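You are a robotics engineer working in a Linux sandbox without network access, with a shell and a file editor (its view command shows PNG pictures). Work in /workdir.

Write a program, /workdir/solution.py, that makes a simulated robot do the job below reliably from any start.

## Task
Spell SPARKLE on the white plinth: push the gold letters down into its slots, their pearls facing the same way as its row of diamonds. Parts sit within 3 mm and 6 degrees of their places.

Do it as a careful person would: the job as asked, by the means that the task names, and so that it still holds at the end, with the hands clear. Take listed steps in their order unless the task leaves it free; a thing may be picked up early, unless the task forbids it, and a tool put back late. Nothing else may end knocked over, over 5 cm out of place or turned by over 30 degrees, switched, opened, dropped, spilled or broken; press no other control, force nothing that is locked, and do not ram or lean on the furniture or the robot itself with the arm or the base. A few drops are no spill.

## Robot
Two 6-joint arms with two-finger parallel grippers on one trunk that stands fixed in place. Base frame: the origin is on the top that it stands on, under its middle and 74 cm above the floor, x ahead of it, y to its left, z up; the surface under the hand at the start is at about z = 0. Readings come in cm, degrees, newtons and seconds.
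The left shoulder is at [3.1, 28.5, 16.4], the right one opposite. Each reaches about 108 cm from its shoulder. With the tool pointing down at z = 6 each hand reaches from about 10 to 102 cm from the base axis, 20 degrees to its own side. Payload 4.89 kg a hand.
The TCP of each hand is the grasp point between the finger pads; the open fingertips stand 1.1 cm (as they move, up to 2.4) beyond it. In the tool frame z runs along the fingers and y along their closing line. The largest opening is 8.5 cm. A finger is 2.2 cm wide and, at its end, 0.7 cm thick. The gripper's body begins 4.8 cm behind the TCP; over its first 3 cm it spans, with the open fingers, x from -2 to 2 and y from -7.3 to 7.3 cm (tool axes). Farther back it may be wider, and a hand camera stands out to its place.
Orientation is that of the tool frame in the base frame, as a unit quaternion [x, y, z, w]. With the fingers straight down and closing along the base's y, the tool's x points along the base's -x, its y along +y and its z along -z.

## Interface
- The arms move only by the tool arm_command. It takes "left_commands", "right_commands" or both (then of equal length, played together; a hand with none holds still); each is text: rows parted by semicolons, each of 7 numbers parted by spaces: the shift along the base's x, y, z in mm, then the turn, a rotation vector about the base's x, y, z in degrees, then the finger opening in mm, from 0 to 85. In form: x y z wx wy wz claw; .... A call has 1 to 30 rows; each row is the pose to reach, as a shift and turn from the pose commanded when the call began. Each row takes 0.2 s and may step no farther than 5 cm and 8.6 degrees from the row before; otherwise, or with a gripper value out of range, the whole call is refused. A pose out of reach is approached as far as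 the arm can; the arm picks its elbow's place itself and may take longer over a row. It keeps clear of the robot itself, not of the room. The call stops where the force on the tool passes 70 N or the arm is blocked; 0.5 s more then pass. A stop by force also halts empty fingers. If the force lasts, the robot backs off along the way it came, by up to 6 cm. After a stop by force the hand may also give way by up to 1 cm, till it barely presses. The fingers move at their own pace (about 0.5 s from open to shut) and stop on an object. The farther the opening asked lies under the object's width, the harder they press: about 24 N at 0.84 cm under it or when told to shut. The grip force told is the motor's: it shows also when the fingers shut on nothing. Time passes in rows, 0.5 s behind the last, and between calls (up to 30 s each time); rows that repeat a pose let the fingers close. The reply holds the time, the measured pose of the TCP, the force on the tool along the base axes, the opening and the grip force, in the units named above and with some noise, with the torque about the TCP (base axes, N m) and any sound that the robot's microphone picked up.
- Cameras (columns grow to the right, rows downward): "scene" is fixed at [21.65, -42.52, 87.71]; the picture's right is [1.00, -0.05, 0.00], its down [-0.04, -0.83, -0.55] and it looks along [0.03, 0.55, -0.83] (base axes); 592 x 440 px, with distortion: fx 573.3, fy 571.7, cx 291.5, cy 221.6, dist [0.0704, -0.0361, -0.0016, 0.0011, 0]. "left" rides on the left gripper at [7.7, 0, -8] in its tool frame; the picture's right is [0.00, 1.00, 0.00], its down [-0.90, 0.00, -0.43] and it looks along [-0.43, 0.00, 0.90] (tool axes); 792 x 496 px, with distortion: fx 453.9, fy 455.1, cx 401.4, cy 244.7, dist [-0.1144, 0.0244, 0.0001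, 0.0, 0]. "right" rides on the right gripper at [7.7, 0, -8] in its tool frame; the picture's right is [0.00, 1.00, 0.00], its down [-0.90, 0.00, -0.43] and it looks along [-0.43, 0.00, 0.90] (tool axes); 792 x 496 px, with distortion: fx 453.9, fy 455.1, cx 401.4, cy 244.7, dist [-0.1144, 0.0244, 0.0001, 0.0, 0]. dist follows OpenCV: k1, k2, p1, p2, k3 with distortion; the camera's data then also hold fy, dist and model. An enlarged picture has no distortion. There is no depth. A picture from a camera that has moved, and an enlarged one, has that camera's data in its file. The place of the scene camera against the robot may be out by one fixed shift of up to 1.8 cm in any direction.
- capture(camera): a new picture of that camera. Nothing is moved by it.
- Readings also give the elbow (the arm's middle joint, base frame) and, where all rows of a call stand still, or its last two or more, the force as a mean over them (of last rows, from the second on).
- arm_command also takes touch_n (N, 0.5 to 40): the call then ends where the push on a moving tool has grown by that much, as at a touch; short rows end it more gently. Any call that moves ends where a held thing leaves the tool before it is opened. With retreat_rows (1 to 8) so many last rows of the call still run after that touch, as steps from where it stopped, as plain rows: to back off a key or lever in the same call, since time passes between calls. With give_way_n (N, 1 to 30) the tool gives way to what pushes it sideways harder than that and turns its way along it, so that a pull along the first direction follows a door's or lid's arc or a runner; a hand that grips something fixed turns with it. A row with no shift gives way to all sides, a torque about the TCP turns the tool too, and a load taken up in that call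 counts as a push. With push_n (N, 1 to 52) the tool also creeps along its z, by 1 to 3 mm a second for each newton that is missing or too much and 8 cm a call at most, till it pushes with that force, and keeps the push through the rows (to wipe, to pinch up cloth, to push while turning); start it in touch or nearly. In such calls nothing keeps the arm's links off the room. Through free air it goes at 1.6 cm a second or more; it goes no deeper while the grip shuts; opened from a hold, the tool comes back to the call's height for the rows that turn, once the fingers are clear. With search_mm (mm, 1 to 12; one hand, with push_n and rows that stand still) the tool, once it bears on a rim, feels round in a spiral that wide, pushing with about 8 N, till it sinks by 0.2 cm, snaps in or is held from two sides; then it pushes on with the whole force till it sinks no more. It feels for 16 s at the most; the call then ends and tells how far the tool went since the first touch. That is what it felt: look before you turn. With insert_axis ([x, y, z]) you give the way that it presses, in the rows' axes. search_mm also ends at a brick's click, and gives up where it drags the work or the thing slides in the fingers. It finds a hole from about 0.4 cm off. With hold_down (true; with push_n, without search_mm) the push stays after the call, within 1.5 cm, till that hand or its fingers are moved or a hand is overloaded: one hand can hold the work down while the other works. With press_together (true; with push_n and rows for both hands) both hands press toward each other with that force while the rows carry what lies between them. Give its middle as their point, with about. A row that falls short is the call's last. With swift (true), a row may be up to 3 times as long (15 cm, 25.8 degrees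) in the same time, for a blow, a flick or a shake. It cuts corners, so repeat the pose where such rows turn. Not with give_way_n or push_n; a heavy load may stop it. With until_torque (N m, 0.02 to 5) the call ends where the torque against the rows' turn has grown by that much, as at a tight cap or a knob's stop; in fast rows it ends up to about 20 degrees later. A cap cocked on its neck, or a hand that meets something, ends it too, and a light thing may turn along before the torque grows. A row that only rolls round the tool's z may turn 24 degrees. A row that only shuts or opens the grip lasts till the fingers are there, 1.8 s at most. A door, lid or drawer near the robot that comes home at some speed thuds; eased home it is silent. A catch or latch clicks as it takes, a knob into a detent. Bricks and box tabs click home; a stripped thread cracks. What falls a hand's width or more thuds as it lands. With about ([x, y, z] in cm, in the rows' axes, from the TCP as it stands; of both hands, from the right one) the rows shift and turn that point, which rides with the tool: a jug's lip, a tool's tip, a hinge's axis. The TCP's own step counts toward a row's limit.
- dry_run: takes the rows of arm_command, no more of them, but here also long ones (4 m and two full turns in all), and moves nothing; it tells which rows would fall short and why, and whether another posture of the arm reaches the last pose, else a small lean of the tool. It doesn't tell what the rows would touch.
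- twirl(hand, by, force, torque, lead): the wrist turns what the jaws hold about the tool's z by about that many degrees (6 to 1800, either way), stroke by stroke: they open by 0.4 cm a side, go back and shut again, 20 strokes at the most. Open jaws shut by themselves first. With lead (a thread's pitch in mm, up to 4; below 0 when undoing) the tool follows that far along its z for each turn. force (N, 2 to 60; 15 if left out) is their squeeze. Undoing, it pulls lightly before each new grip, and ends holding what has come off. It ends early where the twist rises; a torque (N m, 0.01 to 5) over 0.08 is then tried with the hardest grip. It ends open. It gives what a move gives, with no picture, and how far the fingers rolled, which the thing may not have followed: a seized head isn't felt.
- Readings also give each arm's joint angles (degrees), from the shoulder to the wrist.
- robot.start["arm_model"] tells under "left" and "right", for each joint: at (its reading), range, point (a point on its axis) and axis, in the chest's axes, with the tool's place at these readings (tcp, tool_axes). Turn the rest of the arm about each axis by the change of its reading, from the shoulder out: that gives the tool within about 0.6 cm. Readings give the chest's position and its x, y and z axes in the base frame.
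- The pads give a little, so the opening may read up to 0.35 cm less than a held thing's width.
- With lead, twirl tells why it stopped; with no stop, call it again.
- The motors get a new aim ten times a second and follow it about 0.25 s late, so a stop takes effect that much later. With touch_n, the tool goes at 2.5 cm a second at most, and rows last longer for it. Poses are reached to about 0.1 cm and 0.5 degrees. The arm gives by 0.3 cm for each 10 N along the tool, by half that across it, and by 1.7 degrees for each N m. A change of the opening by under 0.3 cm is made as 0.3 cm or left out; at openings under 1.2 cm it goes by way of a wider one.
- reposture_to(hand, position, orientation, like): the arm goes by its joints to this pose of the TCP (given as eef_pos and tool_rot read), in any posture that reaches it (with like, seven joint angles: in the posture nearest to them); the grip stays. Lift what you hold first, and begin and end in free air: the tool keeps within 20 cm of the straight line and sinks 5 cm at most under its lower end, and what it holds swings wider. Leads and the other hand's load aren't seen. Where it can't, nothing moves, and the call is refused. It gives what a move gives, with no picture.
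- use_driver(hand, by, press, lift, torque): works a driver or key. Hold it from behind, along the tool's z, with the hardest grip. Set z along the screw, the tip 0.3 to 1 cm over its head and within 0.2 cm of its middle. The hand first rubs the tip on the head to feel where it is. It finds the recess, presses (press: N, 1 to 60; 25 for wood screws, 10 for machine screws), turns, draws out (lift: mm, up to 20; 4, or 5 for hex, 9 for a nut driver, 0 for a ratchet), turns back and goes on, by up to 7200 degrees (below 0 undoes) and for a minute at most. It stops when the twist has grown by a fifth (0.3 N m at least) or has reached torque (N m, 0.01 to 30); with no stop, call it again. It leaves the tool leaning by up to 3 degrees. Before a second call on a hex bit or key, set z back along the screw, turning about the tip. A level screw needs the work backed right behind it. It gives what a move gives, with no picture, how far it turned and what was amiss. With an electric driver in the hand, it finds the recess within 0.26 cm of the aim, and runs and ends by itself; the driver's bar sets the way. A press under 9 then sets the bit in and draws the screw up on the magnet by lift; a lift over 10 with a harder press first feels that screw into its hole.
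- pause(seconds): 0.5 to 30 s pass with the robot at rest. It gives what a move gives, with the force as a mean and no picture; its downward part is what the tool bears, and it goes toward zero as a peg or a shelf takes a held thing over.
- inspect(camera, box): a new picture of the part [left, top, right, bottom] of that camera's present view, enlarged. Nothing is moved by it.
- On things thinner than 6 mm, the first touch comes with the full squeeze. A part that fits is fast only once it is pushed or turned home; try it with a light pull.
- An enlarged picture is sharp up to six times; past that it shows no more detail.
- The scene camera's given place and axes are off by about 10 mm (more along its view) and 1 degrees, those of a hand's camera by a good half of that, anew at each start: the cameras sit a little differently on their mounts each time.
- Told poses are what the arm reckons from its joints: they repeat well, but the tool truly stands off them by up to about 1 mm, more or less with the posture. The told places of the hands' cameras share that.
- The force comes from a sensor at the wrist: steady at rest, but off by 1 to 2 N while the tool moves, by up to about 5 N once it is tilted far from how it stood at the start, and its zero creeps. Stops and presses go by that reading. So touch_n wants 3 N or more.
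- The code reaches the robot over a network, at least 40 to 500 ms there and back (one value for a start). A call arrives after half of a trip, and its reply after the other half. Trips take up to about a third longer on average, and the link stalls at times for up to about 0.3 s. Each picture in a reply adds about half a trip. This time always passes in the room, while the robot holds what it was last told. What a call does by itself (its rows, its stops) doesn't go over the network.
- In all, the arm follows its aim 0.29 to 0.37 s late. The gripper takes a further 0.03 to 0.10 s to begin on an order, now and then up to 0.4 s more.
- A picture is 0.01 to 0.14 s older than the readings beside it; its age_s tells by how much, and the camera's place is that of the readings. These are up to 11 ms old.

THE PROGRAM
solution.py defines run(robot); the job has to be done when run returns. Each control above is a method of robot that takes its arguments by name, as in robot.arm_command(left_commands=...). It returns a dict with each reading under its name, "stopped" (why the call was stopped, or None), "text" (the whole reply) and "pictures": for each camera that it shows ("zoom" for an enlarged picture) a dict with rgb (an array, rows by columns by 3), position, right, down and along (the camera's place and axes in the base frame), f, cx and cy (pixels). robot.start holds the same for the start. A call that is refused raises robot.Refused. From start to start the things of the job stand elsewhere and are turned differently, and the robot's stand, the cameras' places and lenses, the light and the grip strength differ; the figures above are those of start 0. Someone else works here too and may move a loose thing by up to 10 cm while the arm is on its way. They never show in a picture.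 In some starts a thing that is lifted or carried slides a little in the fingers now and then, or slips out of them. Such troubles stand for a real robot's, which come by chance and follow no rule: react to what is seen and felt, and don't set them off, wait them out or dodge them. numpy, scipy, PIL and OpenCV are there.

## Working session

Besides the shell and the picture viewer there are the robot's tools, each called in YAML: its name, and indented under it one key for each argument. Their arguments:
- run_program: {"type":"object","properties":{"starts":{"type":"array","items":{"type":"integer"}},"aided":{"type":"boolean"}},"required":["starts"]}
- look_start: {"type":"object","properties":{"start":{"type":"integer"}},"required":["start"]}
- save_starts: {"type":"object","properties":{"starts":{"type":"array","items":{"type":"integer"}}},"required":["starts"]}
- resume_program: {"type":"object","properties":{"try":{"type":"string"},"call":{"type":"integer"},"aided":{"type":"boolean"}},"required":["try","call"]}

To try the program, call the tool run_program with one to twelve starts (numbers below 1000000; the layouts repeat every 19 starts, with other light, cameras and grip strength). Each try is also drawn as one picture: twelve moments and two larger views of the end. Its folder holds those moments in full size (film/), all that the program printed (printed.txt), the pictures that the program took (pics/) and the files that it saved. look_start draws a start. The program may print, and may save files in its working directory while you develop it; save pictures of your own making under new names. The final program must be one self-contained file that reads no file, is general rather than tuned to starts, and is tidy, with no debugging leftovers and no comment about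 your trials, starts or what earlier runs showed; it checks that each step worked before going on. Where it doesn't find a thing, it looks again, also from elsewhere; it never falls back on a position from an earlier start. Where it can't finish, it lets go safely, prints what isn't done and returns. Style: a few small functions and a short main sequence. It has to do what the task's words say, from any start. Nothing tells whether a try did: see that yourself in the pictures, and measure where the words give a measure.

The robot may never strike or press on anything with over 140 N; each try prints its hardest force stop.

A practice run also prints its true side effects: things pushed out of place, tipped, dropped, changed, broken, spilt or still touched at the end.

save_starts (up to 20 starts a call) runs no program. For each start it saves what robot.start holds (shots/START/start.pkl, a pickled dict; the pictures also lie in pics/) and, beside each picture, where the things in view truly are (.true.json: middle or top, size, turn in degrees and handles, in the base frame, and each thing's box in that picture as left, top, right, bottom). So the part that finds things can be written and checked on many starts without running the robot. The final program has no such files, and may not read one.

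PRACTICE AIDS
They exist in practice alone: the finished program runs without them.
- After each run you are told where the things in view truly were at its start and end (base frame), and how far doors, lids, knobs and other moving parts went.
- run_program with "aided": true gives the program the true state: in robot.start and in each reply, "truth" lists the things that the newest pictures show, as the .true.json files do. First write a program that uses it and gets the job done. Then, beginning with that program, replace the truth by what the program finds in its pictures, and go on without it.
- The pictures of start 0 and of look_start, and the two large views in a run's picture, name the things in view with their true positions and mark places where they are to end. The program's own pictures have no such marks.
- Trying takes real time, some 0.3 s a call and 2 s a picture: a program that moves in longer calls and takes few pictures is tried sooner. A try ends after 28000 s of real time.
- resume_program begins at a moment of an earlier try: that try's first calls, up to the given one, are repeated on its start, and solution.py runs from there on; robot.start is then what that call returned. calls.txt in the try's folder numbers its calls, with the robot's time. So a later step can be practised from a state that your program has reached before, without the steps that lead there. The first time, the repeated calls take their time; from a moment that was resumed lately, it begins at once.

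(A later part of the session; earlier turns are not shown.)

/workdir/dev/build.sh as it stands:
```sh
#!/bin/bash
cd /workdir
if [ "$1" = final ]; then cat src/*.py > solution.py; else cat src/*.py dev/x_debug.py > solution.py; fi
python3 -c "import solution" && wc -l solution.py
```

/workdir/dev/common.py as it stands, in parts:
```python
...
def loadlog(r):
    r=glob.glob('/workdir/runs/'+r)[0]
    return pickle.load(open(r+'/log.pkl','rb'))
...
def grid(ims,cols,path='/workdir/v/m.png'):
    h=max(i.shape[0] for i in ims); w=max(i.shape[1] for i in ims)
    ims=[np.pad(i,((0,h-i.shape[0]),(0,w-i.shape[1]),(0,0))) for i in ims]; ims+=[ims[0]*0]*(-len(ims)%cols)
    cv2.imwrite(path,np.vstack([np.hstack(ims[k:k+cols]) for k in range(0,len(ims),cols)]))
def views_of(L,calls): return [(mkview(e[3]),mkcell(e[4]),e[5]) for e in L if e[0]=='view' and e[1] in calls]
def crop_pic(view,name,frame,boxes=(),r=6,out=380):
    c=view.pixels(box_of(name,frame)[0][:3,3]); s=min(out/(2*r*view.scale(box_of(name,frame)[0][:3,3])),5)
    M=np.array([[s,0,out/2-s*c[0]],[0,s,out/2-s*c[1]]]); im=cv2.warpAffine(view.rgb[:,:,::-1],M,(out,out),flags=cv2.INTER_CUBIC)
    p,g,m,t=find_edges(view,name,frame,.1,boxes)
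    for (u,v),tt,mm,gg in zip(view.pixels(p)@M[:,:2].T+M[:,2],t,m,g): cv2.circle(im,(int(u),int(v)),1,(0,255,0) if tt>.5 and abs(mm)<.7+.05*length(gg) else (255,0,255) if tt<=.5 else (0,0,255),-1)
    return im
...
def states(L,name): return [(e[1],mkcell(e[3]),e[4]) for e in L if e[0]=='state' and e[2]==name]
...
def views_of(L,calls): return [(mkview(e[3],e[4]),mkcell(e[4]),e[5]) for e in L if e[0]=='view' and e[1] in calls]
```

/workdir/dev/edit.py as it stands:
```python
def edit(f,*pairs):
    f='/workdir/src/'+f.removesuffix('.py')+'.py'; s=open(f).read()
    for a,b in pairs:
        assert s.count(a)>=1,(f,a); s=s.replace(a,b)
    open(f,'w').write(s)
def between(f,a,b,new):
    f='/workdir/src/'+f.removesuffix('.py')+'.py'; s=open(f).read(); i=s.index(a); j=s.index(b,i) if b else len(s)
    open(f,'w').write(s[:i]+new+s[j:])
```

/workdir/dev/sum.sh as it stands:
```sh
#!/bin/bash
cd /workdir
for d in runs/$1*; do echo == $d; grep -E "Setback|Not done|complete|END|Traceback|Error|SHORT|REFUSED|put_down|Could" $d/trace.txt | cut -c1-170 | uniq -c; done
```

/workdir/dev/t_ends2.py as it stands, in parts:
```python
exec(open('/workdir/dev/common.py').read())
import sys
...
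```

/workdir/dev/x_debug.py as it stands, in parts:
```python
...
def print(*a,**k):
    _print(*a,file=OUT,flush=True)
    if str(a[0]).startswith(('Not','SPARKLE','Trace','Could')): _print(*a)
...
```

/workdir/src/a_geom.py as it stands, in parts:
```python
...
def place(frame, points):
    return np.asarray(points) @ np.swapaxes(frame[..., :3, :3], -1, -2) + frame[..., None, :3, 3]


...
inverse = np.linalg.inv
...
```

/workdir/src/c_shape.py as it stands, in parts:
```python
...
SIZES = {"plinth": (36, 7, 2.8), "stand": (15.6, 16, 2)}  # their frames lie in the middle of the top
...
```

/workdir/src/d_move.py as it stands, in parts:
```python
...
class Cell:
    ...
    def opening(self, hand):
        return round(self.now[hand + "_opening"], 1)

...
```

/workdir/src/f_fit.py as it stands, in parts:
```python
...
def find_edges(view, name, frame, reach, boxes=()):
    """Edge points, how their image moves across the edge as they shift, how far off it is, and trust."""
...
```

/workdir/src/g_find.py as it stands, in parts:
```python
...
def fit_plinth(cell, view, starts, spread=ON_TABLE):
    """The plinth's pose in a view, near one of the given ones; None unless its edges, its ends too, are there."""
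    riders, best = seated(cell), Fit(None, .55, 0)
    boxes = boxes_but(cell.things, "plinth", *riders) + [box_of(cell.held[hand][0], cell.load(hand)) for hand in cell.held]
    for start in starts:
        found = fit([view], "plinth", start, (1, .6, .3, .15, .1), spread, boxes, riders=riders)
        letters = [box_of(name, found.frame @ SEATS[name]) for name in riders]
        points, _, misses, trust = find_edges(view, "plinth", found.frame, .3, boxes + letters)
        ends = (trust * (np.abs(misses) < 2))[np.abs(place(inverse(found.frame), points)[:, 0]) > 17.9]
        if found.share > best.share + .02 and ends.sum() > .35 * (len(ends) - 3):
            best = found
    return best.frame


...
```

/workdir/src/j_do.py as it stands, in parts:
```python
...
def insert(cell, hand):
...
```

```bash
cd /workdir; python3 - <<'EOF'
import sys; sys.path.insert(0,'/workdir/dev')
from edit import *
edit('g_find',
("""        points, _, misses, trust = find_edges(view, "plinth", found.frame, .3, boxes + letters)
        ends = (trust * (np.abs(misses) < 2))[np.abs(place(inverse(found.frame), points)[:, 0]) > 17.9]
""","""        points, gradient, misses, trust = find_edges(view, "plinth", found.frame, .3, boxes + letters)
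        wall = np.maximum(gradient @ (-SIZES["plinth"][2] * Z), 0)  # in pixels; its foot may pass for its rim
        ends = (trust * (misses > -2) * (misses < wall + 2))[np.abs(place(inverse(found.frame), points)[:, 0]) > 17.9]
"""))
EOF
grep -n "wall" src/g_find.py; grep -n "A at" runs/025_start316/trace.txt | head -3; cd dev; cat > t_q.py <<'EOF'
exec(open('/workdir/dev/common.py').read())
L=loadlog('025_start316')
ims=[]
for view,cell,_ in views_of(L,[131]):
    st=[s for s in states(L,'pick') if s[0]==125][0][1]
    ims.append(view.rgb[:,:,::-1]); ims.append(crop_pic(view,'A',st.things['A'],out=496))
for c,cell,a in states(L,'survey'): print(c,cell.opening('left'),cell.claw)
grid(ims,2)
EOF
timeout 100 python3 t_q.py
```

```text
79:        wall = np.maximum(gradient @ (-SIZES["plinth"][2] * Z), 0)  # in pixels; its foot may pass for its rim
80:        ends = (trust * (misses > -2) * (misses < wall + 2))[np.abs(place(inverse(found.frame), points)[:, 0]) > 17.9]
128:  87  241.0     A at [31.23, 60.65, 0.7] yaw -177.9 tilt 90
200: 165  427.6     A at [22.52, 60.04, 0.7] yaw -174.6 tilt 90
208: 175  451.3      held A at [22.46, 60.13, 10.99] yaw -174.3 tilt 89 grip P([-0.03, 1.89, 0.54] r[85.2, 84.4, -58.2]) open 4.4
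0 8.5 {'left': 8.5, 'right': 8.5}
137 1.4 {'left': 1.4, 'right': 2.5999999999999996}
299 1.4 {'left': 1.4, 'right': 2.5999999999999996}
```

View /workdir/v/m.png

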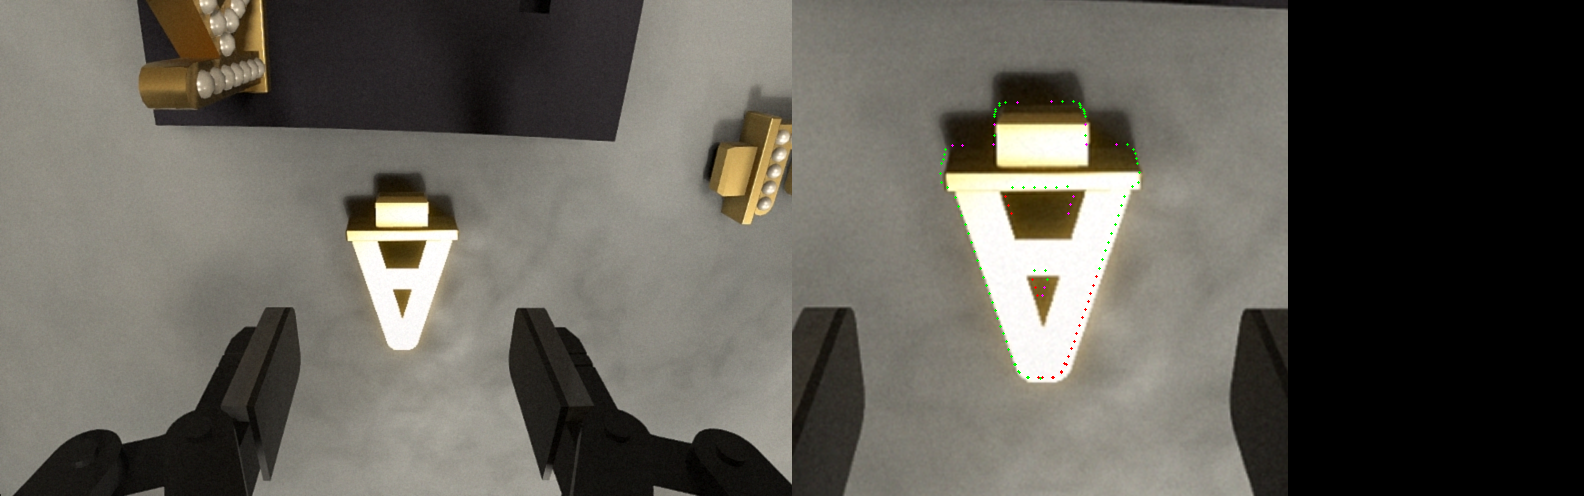

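```bash
cd /workdir; dev/build.sh; df -h /workdir | tail -1; free -m | head -2
```

```text
1809 solution.py
/dev/vda        252G   14G   68G  17% /
               total        used        free      shared  buff/cache   available
Mem:            3984         417        2876          13         943        3567
```

run_program:
  starts: [324,325,326,327,328,329,330,331,332,333]

```text
start 324: the program ran to its end; ended at 788 s after 317 calls; force stops 0; side effects: none; picture: runs/026_start324/film.png
truly, at the start (base frame, cm): white plinth middle [27.7, 14.6, 1.4], turned 31.0 degrees; gold s-shaped letter middle [31.5, -15.3, 4.4], turned -90.0 degrees; gold p-shaped letter middle [37.3, -22.0, 2.1], turned -8.0 degrees; gold a-shaped letter middle [22.5, 49.3, 4.4], turned -90.0 degrees; gold r-shaped letter middle [32.7, -1.0, 0.7], turned -175.0 degrees; gold k-shaped letter middle [35.8, 60.6, 0.7], turned -165.0 degrees; gold l-shaped letter middle [22.5, -9.7, 4.4], turned -90.0 degrees; gold e-shaped letter middle [31.3, 33.6, 0.7], turned 58.0 degrees; letter stand middle [27.0, -12.5, 1.0], turned -90.0 degrees; gold t-shaped letter middle [22.5, 42.1, 4.4], turned -90.0 degrees; letter stand middle [27.0, 46.5, 1.0], turned -90.0 degrees
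truly, at the end (base frame, cm): white plinth middle [27.7, 14.6, 1.4], turned 31.0 degrees; gold s-shaped letter middle [14.9, 6.7, 5.2], turned 31.0 degrees; gold p-shaped letter middle [19.2, 9.3, 5.2], turned 31.0 degrees; gold a-shaped letter middle [23.5, 11.9, 5.2], turned 31.0 degrees; gold r-shaped letter middle [27.7, 14.6, 5.2], turned 31.0 degrees; gold k-shaped letter middle [32.0, 17.2, 5.2], turned 31.0 degrees; gold l-shaped letter middle [36.3, 19.8, 5.2], turned 32.0 degrees; gold e-shaped letter middle [40.5, 22.4, 5.2], turned 31.0 degrees
SPARKLE stands complete.

start 325: the program ran to its end; ended at 1202 s after 537 calls; force stops 0; side effects: none; picture: runs/026_start325/film.png
truly, at the start (base frame, cm): white plinth middle [33.8, 22.0, 1.4], turned -23.0 degrees; gold s-shaped letter middle [33.9, -25.8, 0.7], turned -8.0 degrees; gold p-shaped letter middle [15.9, -20.7, 0.7], turned -58.0 degrees; gold a-shaped letter middle [44.0, 37.9, 0.7], turned 76.0 degrees; gold r-shaped letter middle [44.1, -13.5, 0.7], turned 43.0 degrees; gold k-shaped letter middle [16.2, 49.5, 0.6], turned 32.0 degrees; gold l-shaped letter middle [18.7, -8.5, 0.7], turned -95.0 degrees; gold e-shaped letter middle [36.5, 43.7, 4.4], turned -90.0 degrees; letter stand middle [32.0, -12.5, 1.0], turned -90.0 degrees
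truly, at the end (base frame, cm): white plinth middle [33.8, 22.0, 1.4], turned -23.0 degrees; gold s-shaped letter middle [20.0, 27.9, 5.2], turned -24.0 degrees; gold p-shaped letter middle [24.6, 25.9, 5.2], turned -23.0 degrees; gold a-shaped letter middle [29.2, 23.9, 5.2], turned -23.0 degrees; gold r-shaped letter middle [33.8, 22.0, 5.2], turned -24.0 degrees; gold k-shaped letter middle [38.4, 20.0, 5.2], turned -23.0 degrees; gold l-shaped letter middle [43.0, 18.1, 5.2], turned -23.0 degrees; gold e-shaped letter middle [47.6, 16.1, 5.2], turned -24.0 degrees; gold t-shaped letter middle [27.5, 42.1, 4.4], turned -90.0 degrees; letter stand middle [32.0, 46.5, 1.0], turned -90.0 degrees
SPARKLE stands complete.

start 326: the program ran to its end; ended at 728 s after 343 calls; force stops 0; side effects: none; picture: runs/026_start326/film.png
truly, at the start (base frame, cm): white plinth middle [27.0, 11.7, 1.4], turned -140.0 degrees; gold s-shaped letter middle [44.0, -13.6, 0.7], turned 123.0 degrees; gold p-shaped letter middle [22.0, -4.5, 0.7], turned -153.0 degrees; gold a-shaped letter middle [35.9, 29.9, 0.7], turned 7.0 degrees; gold r-shaped letter middle [33.6, -30.1, 0.7], turned 22.0 degrees; gold k-shaped letter middle [32.7, 47.2, 4.4], turned -93.0 degrees; gold l-shaped letter middle [22.5, -14.7, 4.4], turned -90.0 degrees; gold e-shaped letter middle [32.4, 40.0, 4.4], turned -93.0 degrees
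truly, at the end (base frame, cm): white plinth middle [27.0, 11.7, 1.4], turned -140.0 degrees; gold s-shaped letter middle [38.5, 21.3, 5.2], turned -140.0 degrees; gold p-shaped letter middle [34.7, 18.2, 5.2], turned -140.0 degrees; gold a-shaped letter middle [30.8, 14.9, 5.2], turned -140.0 degrees; gold r-shaped letter middle [27.0, 11.7, 5.2], turned -140.0 degrees; gold k-shaped letter middle [23.2, 8.5, 5.2], turned -140.0 degrees; gold l-shaped letter middle [19.4, 5.3, 5.2], turned -140.0 degrees; gold e-shaped letter middle [15.5, 2.1, 5.2], turned -140.0 degrees
SPARKLE stands complete.

start 327: the program ran to its end; ended at 642 s after 312 calls; force stops 0; side effects: none; picture: runs/026_start327/film.png
truly, at the start (base frame, cm): white plinth middle [31.2, 17.5, 1.4], turned -158.0 degrees; gold s-shaped letter middle [38.6, 3.1, 2.0], turned -84.0 degrees; gold p-shaped letter middle [27.5, -16.9, 4.4], turned -90.0 degrees; gold a-shaped letter middle [27.3, 52.2, 4.4], turned -92.0 degrees; gold r-shaped letter middle [43.8, -14.7, 0.6], turned -101.0 degrees; gold k-shaped letter middle [36.4, 53.4, 4.4], turned -92.0 degrees; gold l-shaped letter middle [20.2, -15.3, 0.7], turned -151.0 degrees; gold e-shaped letter middle [39.9, 39.7, 2.1], turned -105.0 degrees; letter stand middle [32.0, -12.5, 1.0], turned -90.0 degrees; gold t-shaped letter middle [27.0, 45.0, 4.4], turned -92.0 degrees; letter stand middle [31.7, 49.2, 1.0], turned -92.0 degrees
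truly, at the end (base frame, cm): white plinth middle [31.2, 17.5, 1.4], turned -158.0 degrees; gold s-shaped letter middle [45.2, 23.1, 5.2], turned -158.0 degrees; gold p-shaped letter middle [40.5, 21.2, 5.2], turned -158.0 degrees; gold a-shaped letter middle [35.9, 19.4, 5.2], turned -159.0 degrees; gold r-shaped letter middle [31.3, 17.5, 5.2], turned -158.0 degrees; gold k-shaped letter middle [26.6, 15.6, 5.2], turned -158.0 degrees; gold l-shaped letter middle [22.0, 13.7, 5.2], turned -158.0 degrees; gold e-shaped letter middle [17.3, 11.9, 5.2], turned -158.0 degrees
SPARKLE stands complete.

start 328: the program ran to its end; ended at 729 s after 325 calls; force stops 0; side effects: none; picture: runs/026_start328/film.png
truly, at the start (base frame, cm): white plinth middle [23.1, 22.5, 1.4], turned -171.0 degrees; gold s-shaped letter middle [31.5, -10.3, 4.4], turned -90.0 degrees; gold p-shaped letter middle [22.5, -11.9, 4.4], turned -90.0 degrees; gold a-shaped letter middle [35.7, 61.1, 0.7], turned 62.0 degrees; gold r-shaped letter middle [18.2, 1.4, 3.6], turned 28.0 degrees; gold k-shaped letter middle [30.6, 67.7, 0.7], turned 163.0 degrees; gold l-shaped letter middle [40.1, -3.8, 0.7], turned 44.0 degrees; gold e-shaped letter middle [19.1, 66.2, 2.1], turned -90.0 degrees; letter stand middle [27.0, 51.5, 1.0], turned -90.0 degrees; letter stand middle [27.0, -7.5, 1.0], turned -90.0 degrees
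truly, at the end (base frame, cm): white plinth middle [23.1, 22.5, 1.4], turned -171.0 degrees; gold s-shaped letter middle [37.9, 24.9, 5.2], turned -171.0 degrees; gold p-shaped letter middle [32.9, 24.1, 5.2], turned -171.0 degrees; gold a-shaped letter middle [28.0, 23.3, 5.2], turned -171.0 degrees; gold r-shaped letter middle [23.0, 22.5, 5.2], turned -171.0 degrees; gold k-shaped letter middle [18.1, 21.7, 5.2], turned -171.0 degrees; gold l-shaped letter middle [13.2, 20.8, 5.2], turned -170.0 degrees; gold e-shaped letter middle [8.3, 20.0, 5.2], turned -171.0 degrees; gold t-shaped letter middle [22.5, 47.1, 4.4], turned -90.0 degrees; letter stand middle [27.0, 51.5, 1.0], turned -90.0 degrees
SPARKLE stands complete.

start 329: the program ran to its end; ended at 678 s after 312 calls; force stops 0; side effects: none; picture: runs/026_start329/film.png
truly, at the start (base frame, cm): white plinth middle [34.4, 18.8, 1.4], turned 132.0 degrees; gold s-shaped letter middle [36.5, -15.3, 4.4], turned -90.0 degrees; gold p-shaped letter middle [18.3, -22.5, 0.6], turned 102.0 degrees; gold a-shaped letter middle [27.5, 49.3, 4.4], turned -90.0 degrees; gold r-shaped letter middle [39.0, -23.2, 1.7], turned -114.0 degrees; gold k-shaped letter middle [36.5, 50.9, 4.4], turned -90.0 degrees; gold l-shaped letter middle [27.5, -9.7, 4.4], turned -90.0 degrees; gold e-shaped letter middle [36.5, 43.7, 4.4], turned -90.0 degrees; letter stand middle [32.0, -12.5, 1.0], turned -90.0 degrees; letter stand middle [32.0, 46.5, 1.0], turned -90.0 degrees
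truly, at the end (base frame, cm): white plinth middle [34.4, 18.8, 1.4], turned 132.0 degrees; gold s-shaped letter middle [44.4, 7.5, 5.2], turned 131.0 degrees; gold p-shaped letter middle [41.1, 11.3, 5.2], turned 131.0 degrees; gold a-shaped letter middle [37.8, 15.0, 5.2], turned 131.0 degrees; gold r-shaped letter middle [34.5, 18.8, 5.2], turned 131.0 degrees; gold k-shaped letter middle [31.1, 22.5, 5.2], turned 131.0 degrees; gold l-shaped letter middle [27.8, 26.2, 5.2], turned 131.0 degrees; gold e-shaped letter middle [24.5, 30.0, 5.2], turned 131.0 degrees
SPARKLE stands complete.

start 330: the program ran to its end; ended at 873 s after 408 calls; force stops 0; side effects: none; picture: runs/026_start330/film.png
truly, at the start (base frame, cm): white plinth middle [28.4, 18.0, 1.4], turned -110.0 degrees; gold s-shaped letter middle [36.5, -15.3, 4.4], turned -90.0 degrees; gold p-shaped letter middle [44.7, -10.8, 0.7], turned 70.0 degrees; gold a-shaped letter middle [19.7, 50.3, 0.7], turned -132.0 degrees; gold r-shaped letter middle [19.2, -13.6, 0.7], turned -86.0 degrees; gold k-shaped letter middle [48.3, 44.9, 0.6], turned -53.0 degrees; gold l-shaped letter middle [22.9, -5.8, 3.6], turned -103.0 degrees; gold e-shaped letter middle [36.5, 43.7, 4.4], turned -90.0 degrees; letter stand middle [32.0, -12.5, 1.0], turned -90.0 degrees
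truly, at the end (base frame, cm): white plinth middle [28.4, 18.0, 1.4], turned -110.0 degrees; gold s-shaped letter middle [33.6, 32.1, 5.2], turned -111.0 degrees; gold p-shaped letter middle [31.9, 27.4, 5.2], turned -110.0 degrees; gold a-shaped letter middle [30.2, 22.7, 5.2], turned -110.0 degrees; gold r-shaped letter middle [28.4, 18.1, 5.2], turned -110.0 degrees; gold k-shaped letter middle [26.6, 13.4, 5.2], turned -110.0 degrees; gold l-shaped letter middle [24.9, 8.6, 5.2], turned -110.0 degrees; gold e-shaped letter middle [23.2, 3.9, 5.2], turned -110.0 degrees
SPARKLE stands complete.

start 331: the program ran to its end; ended at 726 s after 300 calls; force stops 0; side effects: none; picture: runs/026_start331/film.png
truly, at the start (base frame, cm): white plinth middle [24.9, 15.2, 1.4], turned -137.0 degrees; gold s-shaped letter middle [43.1, -31.5, 0.7], turned 2.0 degrees; gold p-shaped letter middle [29.3, -3.3, 0.6], turned 2.0 degrees; gold a-shaped letter middle [27.3, 43.7, 4.4], turned -83.0 degrees; gold r-shaped letter middle [37.0, -3.6, 0.6], turned -42.0 degrees; gold k-shaped letter middle [31.6, 54.1, 0.6], turned 16.0 degrees; gold l-shaped letter middle [27.5, -14.7, 4.4], turned -90.0 degrees; gold e-shaped letter middle [37.0, 39.3, 4.4], turned -83.0 degrees; gold t-shaped letter middle [28.2, 36.6, 4.4], turned -83.0 degrees; letter stand middle [32.0, -17.5, 1.0], turned -90.0 degrees; letter stand middle [32.2, 41.5, 1.0], turned -83.0 degrees
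truly, at the end (base frame, cm): white plinth middle [24.9, 15.2, 1.4], turned -137.0 degrees; gold s-shaped letter middle [35.9, 25.4, 5.2], turned -137.0 degrees; gold p-shaped letter middle [32.2, 22.0, 5.2], turned -138.0 degrees; gold a-shaped letter middle [28.5, 18.6, 5.2], turned -137.0 degrees; gold r-shaped letter middle [24.9, 15.2, 5.2], turned -138.0 degrees; gold k-shaped letter middle [21.2, 11.8, 5.2], turned -138.0 degrees; gold l-shaped letter middle [17.6, 8.4, 5.2], turned -137.0 degrees; gold e-shaped letter middle [13.9, 5.0, 5.2], turned -137.0 degrees
SPARKLE stands complete.

start 332: the program ran to its end; ended at 1598 s after 599 calls; force stops 0; side effects: none; picture: runs/026_start332/film.png
truly, at the start (base frame, cm): white plinth middle [29.6, 24.0, 1.4], turned -33.0 degrees; gold s-shaped letter middle [46.2, -8.6, 0.7], turned 83.0 degrees; gold p-shaped letter middle [28.7, -22.0, 0.7], turned 4.0 degrees; gold a-shaped letter middle [27.4, 54.2, 4.4], turned -92.0 degrees; gold r-shaped letter middle [20.2, -4.4, 0.7], turned -93.0 degrees; gold k-shaped letter middle [33.7, 60.9, 2.1], turned 172.0 degrees; gold l-shaped letter middle [27.5, -4.7, 4.4], turned -90.0 degrees; gold e-shaped letter middle [36.2, 48.3, 4.4], turned -92.0 degrees; letter stand middle [32.0, -7.5, 1.0], turned -90.0 degrees; gold t-shaped letter middle [27.2, 47.0, 4.4], turned -92.0 degrees; letter stand middle [31.8, 51.3, 1.0], turned -92.0 degrees
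truly, at the end (base frame, cm): white plinth middle [29.6, 24.0, 1.4], turned -33.0 degrees; gold s-shaped letter middle [17.1, 32.2, 5.2], turned -33.0 degrees; gold p-shaped letter middle [21.3, 29.5, 5.2], turned -33.0 degrees; gold a-shaped letter middle [25.4, 26.7, 5.2], turned -33.0 degrees; gold r-shaped letter middle [29.6, 23.9, 5.2], turned -34.0 degrees; gold k-shaped letter middle [33.8, 21.2, 5.2], turned -33.0 degrees; gold l-shaped letter middle [38.0, 18.5, 5.2], turned -33.0 degrees; gold e-shaped letter middle [42.2, 15.7, 5.2], turned -34.0 degrees
SPARKLE stands complete.

start 333: the program ran to its end; ended at 730 s after 351 calls; force stops 0; side effects: none; picture: runs/026_start333/film.png
truly, at the start (base frame, cm): white plinth middle [26.9, 16.9, 1.4], turned 78.0 degrees; gold s-shaped letter middle [35.4, -25.5, 0.7], turned -42.0 degrees; gold p-shaped letter middle [43.7, -17.9, 2.1], turned -173.0 degrees; gold a-shaped letter middle [35.2, 55.4, 3.6], turned 8.0 degrees; gold r-shaped letter middle [46.8, -12.7, 0.7], turned 92.0 degrees; gold k-shaped letter middle [39.2, 33.5, 0.6], turned 174.0 degrees; gold l-shaped letter middle [26.7, -9.6, 4.4], turned -90.0 degrees; gold e-shaped letter middle [46.5, 42.7, 0.7], turned 66.0 degrees; letter stand middle [31.2, -12.4, 1.0], turned -90.0 degrees; gold t-shaped letter middle [27.5, 42.1, 4.4], turned -90.0 degrees; letter stand middle [32.0, 46.5, 1.0], turned -90.0 degrees
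truly, at the end (base frame, cm): white plinth middle [26.9, 16.9, 1.4], turned 78.0 degrees; gold s-shaped letter middle [23.8, 2.2, 5.2], turned 78.0 degrees; gold p-shaped letter middle [24.8, 7.1, 5.2], turned 79.0 degrees; gold a-shaped letter middle [25.9, 12.0, 5.2], turned 79.0 degrees; gold r-shaped letter middle [26.8, 16.9, 5.2], turned 78.0 degrees; gold k-shaped letter middle [27.9, 21.8, 5.2], turned 78.0 degrees; gold l-shaped letter middle [29.0, 26.7, 5.2], turned 79.0 degrees; gold e-shaped letter middle [29.9, 31.5, 5.2], turned 78.0 degrees
SPARKLE stands complete.
```

```bash
cd /workdir; dev/sum.sh 026
```

```text
== runs/026_start324
      1 SPARKLE stands complete.
      1  317  788.1  END cpu 45
== runs/026_start325
      1 Setback: P slipped out of the right hand
      1 Setback: A slipped out of the left hand
      1 Setback: the right hand did not get a proper grip on R
      1 Setback: R slipped out of the right hand
      1 Setback: L slipped out of the right hand
      1 SPARKLE stands complete.
      1  537 1202.0  END cpu 76
== runs/026_start326
      1 Setback: R slipped out of the right hand
      1 SPARKLE stands complete.
      1  343  727.6  END cpu 50
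== runs/026_start327
      1 Setback: L has shifted in the left hand
      1 SPARKLE stands complete.
      1  312  641.5  END cpu 45
== runs/026_start328
      1 SPARKLE stands complete.
      1  325  729.3  END cpu 51
== runs/026_start329
      1 Setback: the right hand did not get a proper grip on P
      1 SPARKLE stands complete.
      1  312  677.5  END cpu 49
== runs/026_start330
      1 Setback: P slipped out of the right hand
      1 Setback: no letter lay within the fingers' reach
      1 SPARKLE stands complete.
      1  408  872.8  END cpu 63
== runs/026_start331
      1 SPARKLE stands complete.
      1  300  726.1  END cpu 44
== runs/026_start332
      4 Setback: the left camera found no steady plinth
      1  453 1228.0    SHORT P([45.8, 71.47, 6.87] r[59.9, -168.4, 1.4]) t: 1228.0
      1 Setback: no letter lay within the fingers' reach
      1 SPARKLE stands complete.
      1  599 1597.9  END cpu 96
== runs/026_start333
      1 Setback: E slipped out of the left hand
      1 SPARKLE stands complete.
      1  351  729.7  END cpu 51
```

```bash
cd /workdir; grep -n -E "mount|Setback|calibrate|survey" runs/026_start332/trace.txt | cut -c1-170 | head -90; sed -n 1,45p runs/026_start332/trace.txt | cut -c1-150
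```

```text
1:   0    0.0  > survey
2:  20   43.5   > calibrate left
39:  34   85.8      mount (P([1.0, 0.73, 0.09] r[0.8, -0.7, 0.4]) P([29.74, 23.89, 2.8] r[-0.0, 0.0, 146.1]) 1.83)
46:  36   90.2      mount (P([1.01, 0.69, 0.1] r[0.7, -0.8, 0.4]) P([29.74, 23.88, 2.8] r[-0.0, 0.0, 146.1]) 1.90)
53:  38   95.5      mount (P([1.01, 0.68, 0.09] r[0.7, -0.8, 0.4]) P([29.74, 23.89, 2.8] r[-0.0, 0.0, 146.1]) 1.83)
60:  41  105.1      mount (P([0.99, 0.67, 0.09] r[0.7, -0.7, 0.4]) P([29.74, 23.88, 2.8] r[-0.0, 0.0, 146.1]) 1.75)
67:  43  110.7      mount (P([1.0, 0.66, 0.08] r[0.7, -0.7, 0.4]) P([29.73, 23.88, 2.8] r[-0.0, 0.0, 146.1]) 1.76)
74:  45  116.3      mount (P([1.0, 0.67, 0.08] r[0.7, -0.7, 0.4]) P([29.73, 23.88, 2.8] r[-0.0, 0.0, 146.1]) 1.74)
81:  47  123.4      mount (P([1.0, 0.65, 0.08] r[0.7, -0.7, 0.4]) P([29.74, 23.88, 2.8] r[-0.0, 0.0, 146.1]) 1.77)
88:  49  127.8      mount (P([1.0, 0.68, 0.08] r[0.7, -0.7, 0.4]) P([29.74, 23.89, 2.8] r[-0.0, 0.0, 146.1]) 1.73)
95:  51  133.1      mount (P([1.02, 0.68, 0.08] r[0.7, -0.8, 0.4]) P([29.74, 23.89, 2.8] r[-0.0, 0.0, 146.1]) 1.89)
102:  54  142.9      mount (P([1.02, 0.67, 0.08] r[0.7, -0.8, 0.4]) P([29.73, 23.89, 2.8] r[-0.0, 0.0, 146.1]) 1.93)
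109:  56  148.5      mount (P([1.02, 0.67, 0.08] r[0.7, -0.8, 0.4]) P([29.73, 23.89, 2.8] r[-0.0, 0.0, 146.1]) 1.85)
116:  58  154.0      mount (P([1.04, 0.67, 0.09] r[0.7, -0.8, 0.4]) P([29.74, 23.89, 2.8] r[-0.0, 0.0, 146.1]) 1.82)
123:  60  160.8      mount (P([1.01, 0.68, 0.08] r[0.7, -0.7, 0.4]) P([29.74, 23.88, 2.8] r[-0.0, 0.0, 146.1]) 1.79)
124:Setback: the left camera found no steady plinth
125:  60  160.8  > survey
126:  81  207.5   > calibrate left
163:  95  247.7      mount (P([1.01, 0.74, 0.11] r[0.7, -0.8, 0.5]) P([29.7, 23.85, 2.8] r[-0.0, 0.0, 146.0]) 2.16)
170:  97  252.0      mount (P([1.03, 0.76, 0.1] r[0.8, -0.8, 0.5]) P([29.71, 23.84, 2.8] r[-0.0, 0.0, 146.0]) 2.10)
177:  99  257.4      mount (P([1.05, 0.77, 0.1] r[0.8, -0.9, 0.5]) P([29.71, 23.84, 2.8] r[-0.0, 0.0, 146.0]) 2.14)
184: 102  266.1      mount (P([1.06, 0.77, 0.1] r[0.8, -0.9, 0.5]) P([29.71, 23.84, 2.8] r[-0.0, 0.0, 145.9]) 2.25)
191: 104  270.6      mount (P([1.04, 0.76, 0.09] r[0.7, -0.8, 0.5]) P([29.71, 23.84, 2.8] r[-0.0, 0.0, 146.0]) 2.29)
198: 106  275.9      mount (P([0.94, 0.68, 0.02] r[0.5, -0.6, 0.5]) P([29.72, 23.82, 2.8] r[-0.0, 0.0, 146.0]) 2.74)
205: 108  282.0      mount (P([0.92, 0.61, 0.01] r[0.4, -0.5, 0.5]) P([29.72, 23.82, 2.8] r[-0.0, 0.0, 146.0]) 2.95)
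212: 110  286.3      mount (P([0.9, 0.65, 0.01] r[0.5, -0.5, 0.4]) P([29.73, 23.83, 2.8] r[-0.0, 0.0, 146.0]) 2.87)
219: 112  291.9      mount (P([0.89, 0.65, 0.02] r[0.5, -0.5, 0.4]) P([29.73, 23.83, 2.8] r[-0.0, 0.0, 146.0]) 2.87)
226: 115  300.6      mount (P([0.91, 0.67, 0.02] r[0.5, -0.5, 0.4]) P([29.73, 23.83, 2.8] r[-0.0, 0.0, 146.0]) 2.71)
233: 117  305.3      mount (P([0.91, 0.67, 0.02] r[0.5, -0.5, 0.4]) P([29.73, 23.83, 2.8] r[-0.0, 0.0, 146.0]) 2.70)
240: 119  310.7      mount (P([1.11, 0.77, 0.09] r[0.8, -1.0, 0.5]) P([29.74, 23.86, 2.8] r[-0.0, 0.0, 146.0]) 2.25)
247: 121  316.8      mount (P([1.08, 0.81, 0.09] r[0.9, -0.9, 0.5]) P([29.74, 23.86, 2.8] r[-0.0, 0.0, 146.0]) 2.24)
248:Setback: the left camera found no steady plinth
249: 121  316.8  > survey
250: 142  369.1   > calibrate left
287: 156  412.2      mount (P([0.91, 0.69, 0.01] r[0.7, -0.5, 0.7]) P([29.77, 23.9, 2.8] r[-0.0, 0.0, 145.7]) 2.06)
294: 158  416.6      mount (P([0.91, 0.69, 0.01] r[0.7, -0.5, 0.7]) P([29.77, 23.9, 2.8] r[-0.0, 0.0, 145.7]) 2.07)
301: 160  421.9      mount (P([0.91, 0.69, 0.02] r[0.7, -0.5, 0.7]) P([29.76, 23.9, 2.8] r[-0.0, 0.0, 145.8]) 2.01)
308: 163  430.6      mount (P([0.88, 0.67, 0.02] r[0.6, -0.5, 0.7]) P([29.77, 23.89, 2.8] r[-0.0, 0.0, 145.8]) 2.13)
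315: 165  435.8      mount (P([1.05, 0.75, 0.09] r[0.9, -0.8, 0.4]) P([29.73, 23.87, 2.8] r[-0.0, 0.0, 146.1]) 2.67)
322: 167  442.0      mount (P([1.13, 0.84, 0.13] r[1.0, -1.0, 0.4]) P([29.71, 23.83, 2.8] r[-0.0, 0.0, 146.1]) 2.48)
329: 169  449.0      mount (P([1.12, 0.76, 0.12] r[0.8, -1.0, 0.4]) P([29.71, 23.84, 2.8] r[-0.0, 0.0, 146.1]) 2.45)
336: 171  453.3      mount (P([1.13, 0.75, 0.13] r[0.8, -1.0, 0.4]) P([29.71, 23.83, 2.8] r[-0.0, 0.0, 146.1]) 2.47)
343: 173  458.9      mount (P([1.12, 0.73, 0.11] r[0.7, -1.0, 0.4]) P([29.71, 23.84, 2.8] r[-0.0, 0.0, 146.1]) 2.42)
350: 176  468.4      mount (P([1.05, 0.71, 0.08] r[0.7, -0.8, 0.3]) P([29.7, 23.85, 2.8] r[-0.0, 0.0, 146.2]) 2.32)
357: 178  474.1      mount (P([0.91, 0.74, 0.07] r[0.7, -0.6, 0.5]) P([29.72, 23.84, 2.8] r[-0.0, 0.0, 146.0]) 2.17)
364: 180  479.6      mount (P([1.0, 0.64, 0.08] r[0.6, -0.7, 0.4]) P([29.74, 23.9, 2.8] r[-0.0, 0.0, 146.0]) 1.80)
371: 182  486.6      mount (P([1.02, 0.62, 0.08] r[0.6, -0.8, 0.4]) P([29.74, 23.9, 2.8] r[-0.0, 0.0, 146.0]) 1.80)
372:Setback: the left camera found no steady plinth
373: 182  486.6  > survey
374: 204  545.7   > calibrate left
411: 217  582.5      mount (P([0.97, 0.54, 0.06] r[0.4, -0.6, 0.7]) P([29.77, 23.89, 2.8] r[-0.0, 0.0, 145.8]) 2.00)
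418: 219  587.6      mount (P([1.04, 0.53, 0.07] r[0.4, -0.7, 0.7]) P([29.76, 23.9, 2.8] r[-0.0, 0.0, 145.8]) 1.92)
425: 221  593.1      mount (P([1.05, 0.52, 0.06] r[0.4, -0.8, 0.7]) P([29.76, 23.9, 2.8] r[-0.0, 0.0, 145.8]) 1.89)
432: 224  601.9      mount (P([1.04, 0.5, 0.06] r[0.3, -0.7, 0.7]) P([29.77, 23.9, 2.8] r[-0.0, 0.0, 145.8]) 2.20)
439: 226  607.0      mount (P([1.09, 0.56, 0.09] r[0.4, -0.9, 0.6]) P([29.74, 23.89, 2.8] r[-0.0, 0.0, 145.9]) 3.35)
446: 228  613.2      mount (P([1.19, 0.72, 0.12] r[0.7, -1.1, 0.5]) P([29.69, 23.86, 2.8] r[-0.0, 0.0, 146.0]) 2.54)
453: 230  620.2      mount (P([1.19, 0.7, 0.13] r[0.7, -1.1, 0.5]) P([29.69, 23.87, 2.8] r[-0.0, 0.0, 146.0]) 2.56)
460: 232  625.3      mount (P([1.2, 0.71, 0.13] r[0.7, -1.2, 0.5]) P([29.69, 23.87, 2.8] r[-0.0, 0.0, 146.0]) 2.53)
467: 234  630.6      mount (P([1.22, 0.72, 0.14] r[0.7, -1.2, 0.5]) P([29.69, 23.87, 2.8] r[-0.0, 0.0, 145.9]) 2.64)
474: 236  638.0      mount (P([1.22, 0.72, 0.14] r[0.7, -1.2, 0.5]) P([29.69, 23.87, 2.8] r[-0.0, 0.0, 145.9]) 2.64)
481: 238  642.6      mount (P([1.21, 0.72, 0.14] r[0.7, -1.2, 0.5]) P([29.69, 23.87, 2.8] r[-0.0, 0.0, 145.9]) 2.45)
488: 240  647.9      mount (P([1.17, 0.59, 0.12] r[0.5, -1.0, 0.5]) P([29.73, 23.88, 2.8] r[-0.0, 0.0, 146.0]) 2.45)
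495: 242  654.9      mount (P([1.17, 0.68, 0.1] r[0.7, -1.0, 0.5]) P([29.72, 23.87, 2.8] r[-0.0, 0.0, 146.0]) 2.56)
496:Setback: the left camera found no steady plinth
497: 242  654.9  > survey
498: 264  709.7   > calibrate left
535: 278  751.6      mount (P([1.06, 0.67, 0.09] r[0.7, -0.8, 0.4]) P([29.75, 23.9, 2.8] r[-0.0, 0.0, 146.1]) 1.63)
542: 280  756.1      mount (P([1.07, 0.67, 0.09] r[0.7, -0.8, 0.4]) P([29.75, 23.9, 2.8] r[-0.0, 0.0, 146.0]) 1.62)
549: 282  761.6      mount (P([1.08, 0.66, 0.09] r[0.7, -0.9, 0.5]) P([29.74, 23.91, 2.8] r[-0.0, 0.0, 146.0]) 1.73)
556: 285  770.6      mount (P([1.1, 0.68, 0.1] r[0.7, -0.9, 0.5]) P([29.74, 23.91, 2.8] r[-0.0, 0.0, 146.0]) 1.78)
563: 287  775.2      mount (P([1.0, 0.68, 0.1] r[0.7, -0.8, 0.6]) P([29.75, 23.91, 2.8] r[-0.0, 0.0, 145.9]) 1.53)
570: 289  780.4      mount (P([1.01, 0.67, 0.09] r[0.7, -0.8, 0.6]) P([29.76, 23.91, 2.8] r[-0.0, 0.0, 145.9]) 1.54)
577: 291  787.4      mount (P([0.97, 0.72, 0.08] r[0.8, -0.7, 0.6]) P([29.75, 23.91, 2.8] r[-0.0, 0.0, 145.9]) 1.57)
584: 293  791.1      mount (P([0.95, 0.72, 0.09] r[0.8, -0.6, 0.6]) P([29.74, 23.93, 2.8] r[-0.0, 0.0, 145.9]) 1.68)
591: 295  795.2      mount (P([0.91, 0.73, 0.09] r[0.8, -0.6, 0.5]) P([29.76, 23.9, 2.8] r[-0.0, 0.0, 145.9]) 1.45)
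592: 295  795.2   > calibrate right
629: 310  843.9      mount (P([0.32, -0.0, -0.74] r[-0.0, -0.5, 0.0]) P([29.58, 24.06, 2.8] r[-0.0, 0.0, 146.7]) 0.36)
845:Setback: no letter lay within the fingers' reach
846: 454 1230.1  > survey
   0    0.0  > survey
  20   43.5   > calibrate left
  22   49.6       fit plinth share 0.96 moved 0.49 1.1
  22   49.6       fit plinth share 0.96 moved 0.13 1.2
  22   49.6       fit plinth share 0.80 moved 0.13 1.2
  22   49.6       fit plinth share 0.91 moved 0.20 1.1
  22   49.6       fit plinth share 0.66 moved 0.15 1.3
  22   49.6       fit plinth share 0.89 moved 0.26 1.2
  24   55.5       fit plinth share 0.97 moved 0.31 0.9
  24   55.5       fit plinth share 0.97 moved 0.64 0.8
  24   55.5       fit plinth share 0.79 moved 0.62 0.9
  24   55.5       fit plinth share 0.91 moved 0.66 0.8
  24   55.5       fit plinth share 0.73 moved 0.60 0.9
  24   55.5       fit plinth share 0.89 moved 0.68 0.8
  27   65.0       fit plinth share 0.92 moved 1.26 0.8
  27   65.0       fit plinth share 0.92 moved 0.10 0.9
  27   65.0       fit plinth share 0.78 moved 0.15 1.0
  27   65.0       fit plinth share 0.83 moved 0.07 0.8
  27   65.0       fit plinth share 0.73 moved 0.22 0.9
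  27   65.0       fit plinth share 0.81 moved 0.13 0.9
  29   70.5       fit plinth share 0.94 moved 0.92 0.9
  29   70.5       fit plinth share 0.94 moved 0.25 0.9
  29   70.5       fit plinth share 0.87 moved 0.25 2.8
  29   70.5       fit plinth share 0.85 moved 0.26 2.3
  29   70.5       fit plinth share 0.82 moved 0.28 1.2
  29   70.5       fit plinth share 0.85 moved 0.27 2.3
  31   76.1       fit plinth share 0.97 moved 0.95 0.6
  31   76.1       fit plinth share 0.97 moved 0.37 0.5
  31   76.1       fit plinth share 0.80 moved 0.38 0.5
  31   76.1       fit plinth share 0.89 moved 0.38 0.5
  31   76.1       fit plinth share 0.78 moved 0.39 0.5
  31   76.1       fit plinth share 0.88 moved 0.38 0.4
  34   85.8       fit plinth share 0.97 moved 1.35 0.6
  34   85.8       fit plinth share 0.97 moved 0.17 0.7
  34   85.8       fit plinth share 0.80 moved 0.10 0.7
  34   85.8       fit plinth share 0.91 moved 0.24 0.8
  34   85.8       fit plinth share 0.74 moved 0.04 0.7
  34   85.8       fit plinth share 0.90 moved 0.31 0.7
  34   85.8      mount (P([1.0, 0.73, 0.09] r[0.8, -0.7, 0.4]) P([29.74, 23.89, 2.8] r[-0.0, 0.0, 146.1]) 1.83)
  36   90.2       fit plinth share 0.96 moved 0.40 1.1
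  36   90.2       fit plinth share 0.96 moved 0.10 1.2
  36   90.2       fit plinth share 0.78 moved 0.12 1.3
  36   90.2       fit plinth share 0.91 moved 0.15 1.3
  36   90.2       fit plinth share 0.66 moved 0.15 1.4
  36   90.2       fit plinth share 0.89 moved 0.21 1.4
```

```bash
cd /workdir; grep -n -B7 "Setback" runs/026_start325/trace.txt | cut -c1-200; grep -n -B7 "Setback" runs/026_start329/trace.txt | cut -c1-200;  grep -n -B5 "Setback" runs/026_start326/trace.txt runs/026_start330/trace.txt runs/026_start333/trace.txt -h | cut -c1-200
```

```text
131-  83  197.1     L at [18.67, -8.58, 0.78] yaw -94.9 tilt 90
132-  83  197.1  > fetch
133-  83  197.1     plan P (1.76 right P([0.0, 1.95, -0.3] r[42.9, -42.9, 82.4]) 4.40) cpu 1.2
134-  83  197.1   > pick P right P([0.0, 1.95, -0.3] r[42.9, -42.9, 82.4]) 4.40
135-  87  214.9      fit P share 0.95 moved 0.05 0.1
136-  90  221.7      closed 4.4 want 4.40
137-  91  223.5     STOP stopped in row 4 (right hand): the held thing left the tool; the commanded pose is now the measured one [[-0.6, -0.2, 0.5], [-1.4, -0.8, -1.3]]
138:Setback: P slipped out of the right hand
--
201- 159  370.3      held P at [24.75, 25.96, 5.23] yaw -23.1 tilt 0 grip P([-0.59, -0.13, 5.0] r[-0.0, -161.8, -0.0]) open 1.2
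202- 161  375.0  > fetch
203- 161  375.0     plan A (1.54 left P([0.0, 1.71, 0.34] r[69.3, 69.3, -69.3]) 4.40) cpu 0.8
204- 161  375.0   > pick A left P([0.0, 1.71, 0.34] r[69.3, 69.3, -69.3]) 4.40
205- 164  380.6      fit A share 0.94 moved 0.11 0.1
206- 167  387.8      closed 4.4 want 4.40
207- 168  389.9     STOP stopped in row 5 (left hand): the held thing left the tool; the commanded pose is now the measured one [[0.6, -0.2, -0.2], [2.6, 1.7, -4.3]]
208:Setback: A slipped out of the left hand
--
269- 237  536.6    > measure_hold right [2]
270- 237  536.6       fit A share 0.93 moved 0.04 0.2
271- 237  536.6      held A at [29.2, 23.84, 5.26] yaw -23.3 tilt 0 grip P([0.68, -0.03, 4.17] r[174.1, -0.0, -45.7]) open 1.2
272- 239  541.5  > fetch
273- 239  541.5     plan R (2.03 right P([-0.01, 1.79, 3.7] r[68.1, 71.1, -71.1]) 3.78) cpu 1.4
274- 239  541.5   > pick R right P([-0.01, 1.79, 3.7] r[68.1, 71.1, -71.1]) 3.78
275- 243  553.4      fit R share 0.93 moved 0.08 0.0
276:Setback: the right hand did not get a proper grip on R
--
307- 285  643.4      closed 4.4 want 4.40
308- 288  647.3    > measure_hold right [1]
309- 288  647.3       fit R share 0.92 moved 0.14 1.5
310- 288  647.3      held R at [51.06, -16.97, 10.94] yaw 41.0 tilt 89 grip P([0.08, 1.75, 0.33] r[70.5, -70.4, 68.6]) open 4.4
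311- 288  647.3  > hand_over right
312- 288  647.3   = plan_handover (P([-0.7, -0.1, 5.01] r[0.0, 180.0, 0.0]) 1.20 P([48.86, 9.09, 17.27] r[-7.0, -61.1, -146.1])) cpu 1.0
313- 289  653.2    STOP stopped in row 19 (right hand): the held thing left the tool; the commanded pose is now the measured one [[-0.2, 0.0, 0.0], [2.0, 1.4, -2.9]]
314:Setback: R slipped out of the right hand
--
378- 354  793.2  > fetch
379- 354  793.2     plan K (3.95 left P([1.33, -1.42, 2.35] r[-85.5, -23.7, 30.9]) 7.17) cpu 0.7
380- 354  793.2     plan L (1.52 right P([0.0, 1.71, 0.34] r[69.3, 69.3, -69.3]) 4.40) cpu 1.0
381- 354  793.2   > pick L right P([0.0, 1.71, 0.34] r[69.3, 69.3, -69.3]) 4.40
382- 358  804.6      fit L share 0.92 moved 0.12 0.1
383- 361  811.5      closed 4.4 want 4.40
384- 363  814.9     STOP stopped in row 4 (right hand): the held thing left the tool; the commanded pose is now the measured one [[-1.6, 1.1, -0.7], [0.0, 0.2, -0.4]]
385:Setback: L slipped out of the right hand
158-  97  231.2    > measure_hold right [2]
159-  97  231.2       fit S share 0.94 moved 0.04 0.1
160-  97  231.2      held S at [44.26, 7.52, 5.31] yaw 131.3 tilt 0 grip P([-0.09, -0.16, 5.02] r[180.0, -0.0, -0.1]) open 1.2
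161-  99  235.7  > fetch
162-  99  235.7     plan P (1.62 right P([0.0, -1.95, -0.07] r[-54.3, -54.3, -77.6]) 4.40) cpu 1.1
163-  99  235.7   > pick P right P([0.0, -1.95, -0.07] r[-54.3, -54.3, -77.6]) 4.40
164- 102  242.1      fit P share 0.95 moved 0.07 0.1
165:Setback: the right hand did not get a proper grip on P
279- 186  405.8     plan R (1.62 right P([0.0, 1.71, 0.94] r[69.3, 69.3, -69.3]) 4.40) cpu 1.3
280- 186  405.8   > pick R right P([0.0, 1.71, 0.94] r[69.3, 69.3, -69.3]) 4.40
281- 189  413.4      fit R share 0.94 moved 0.15 0.0
282- 192  419.9      closed 4.4 want 4.40
283- 193  421.3     STOP stopped in row 4 (right hand): the held thing left the tool; the commanded pose is now the measured one [[3.6, -1.1, -0.5], [0.3, 0.8, -0.3]]
284:Setback: R slipped out of the right hand
--
161- 117  255.9     plan P (1.51 right P([0.0, 1.71, 0.94] r[69.3, 69.3, -69.3]) 4.40) cpu 1.2
162- 117  255.9   > pick P right P([0.0, 1.71, 0.94] r[69.3, 69.3, -69.3]) 4.40
163- 121  266.4      fit P share 0.95 moved 0.01 0.1
164- 124  272.9      closed 4.4 want 4.40
165- 125  274.2     STOP stopped in row 4 (right hand): the held thing left the tool; the commanded pose is now the measured one [[-0.7, -0.2, -0.5], [-0.2, 0.2, -0.8]]
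166:Setback: P slipped out of the right hand
--
376- 316  656.1      plan A (4.30 left P([-0.26, 1.42, 2.39] r[86.9, 27.4, 27.4]) 7.17) cpu 0.1
377- 316  656.1      plan A (4.30 left P([-0.26, 1.42, 2.39] r[86.9, 27.4, 27.4]) 7.17) cpu 0.1
378- 316  656.1      plan A (4.30 left P([-0.26, 1.42, 2.39] r[86.9, 27.4, 27.4]) 7.17) cpu 0.1
379- 318  669.1      fit A share 0.91 moved 0.01 0.7
380- 320  675.8     STOP stopped in row 9 (left hand): the force on the tool changed by as much as was asked; the commanded pose now lies on the row's line, as far along as the tool got [[-0.4, -1.2, 
381:Setback: no letter lay within the fingers' reach
--
339- 276  568.0       fit E share 0.91 moved 0.16 1.5
340- 276  568.0      held E at [46.49, 42.76, 10.81] yaw 65.4 tilt 90 grip P([-0.1, 1.8, 0.27] r[67.8, 70.1, -68.6]) open 4.4
341- 276  568.0  > hand_over left
342- 276  568.0   = plan_handover (P([-1.32, -0.1, 4.93] r[0.0, 165.0, 0.0]) 1.20 P([43.68, 11.11, 18.33] r[39.6, 21.2, 47.9])) cpu 0.8
343- 279  579.9    STOP stopped in row 14 (left hand): the held thing left the tool; the commanded pose is now the measured one [[0.2, -2.0, -0.5], [0.1, -0.3, 0.4]]
344:Setback: E slipped out of the left hand
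```

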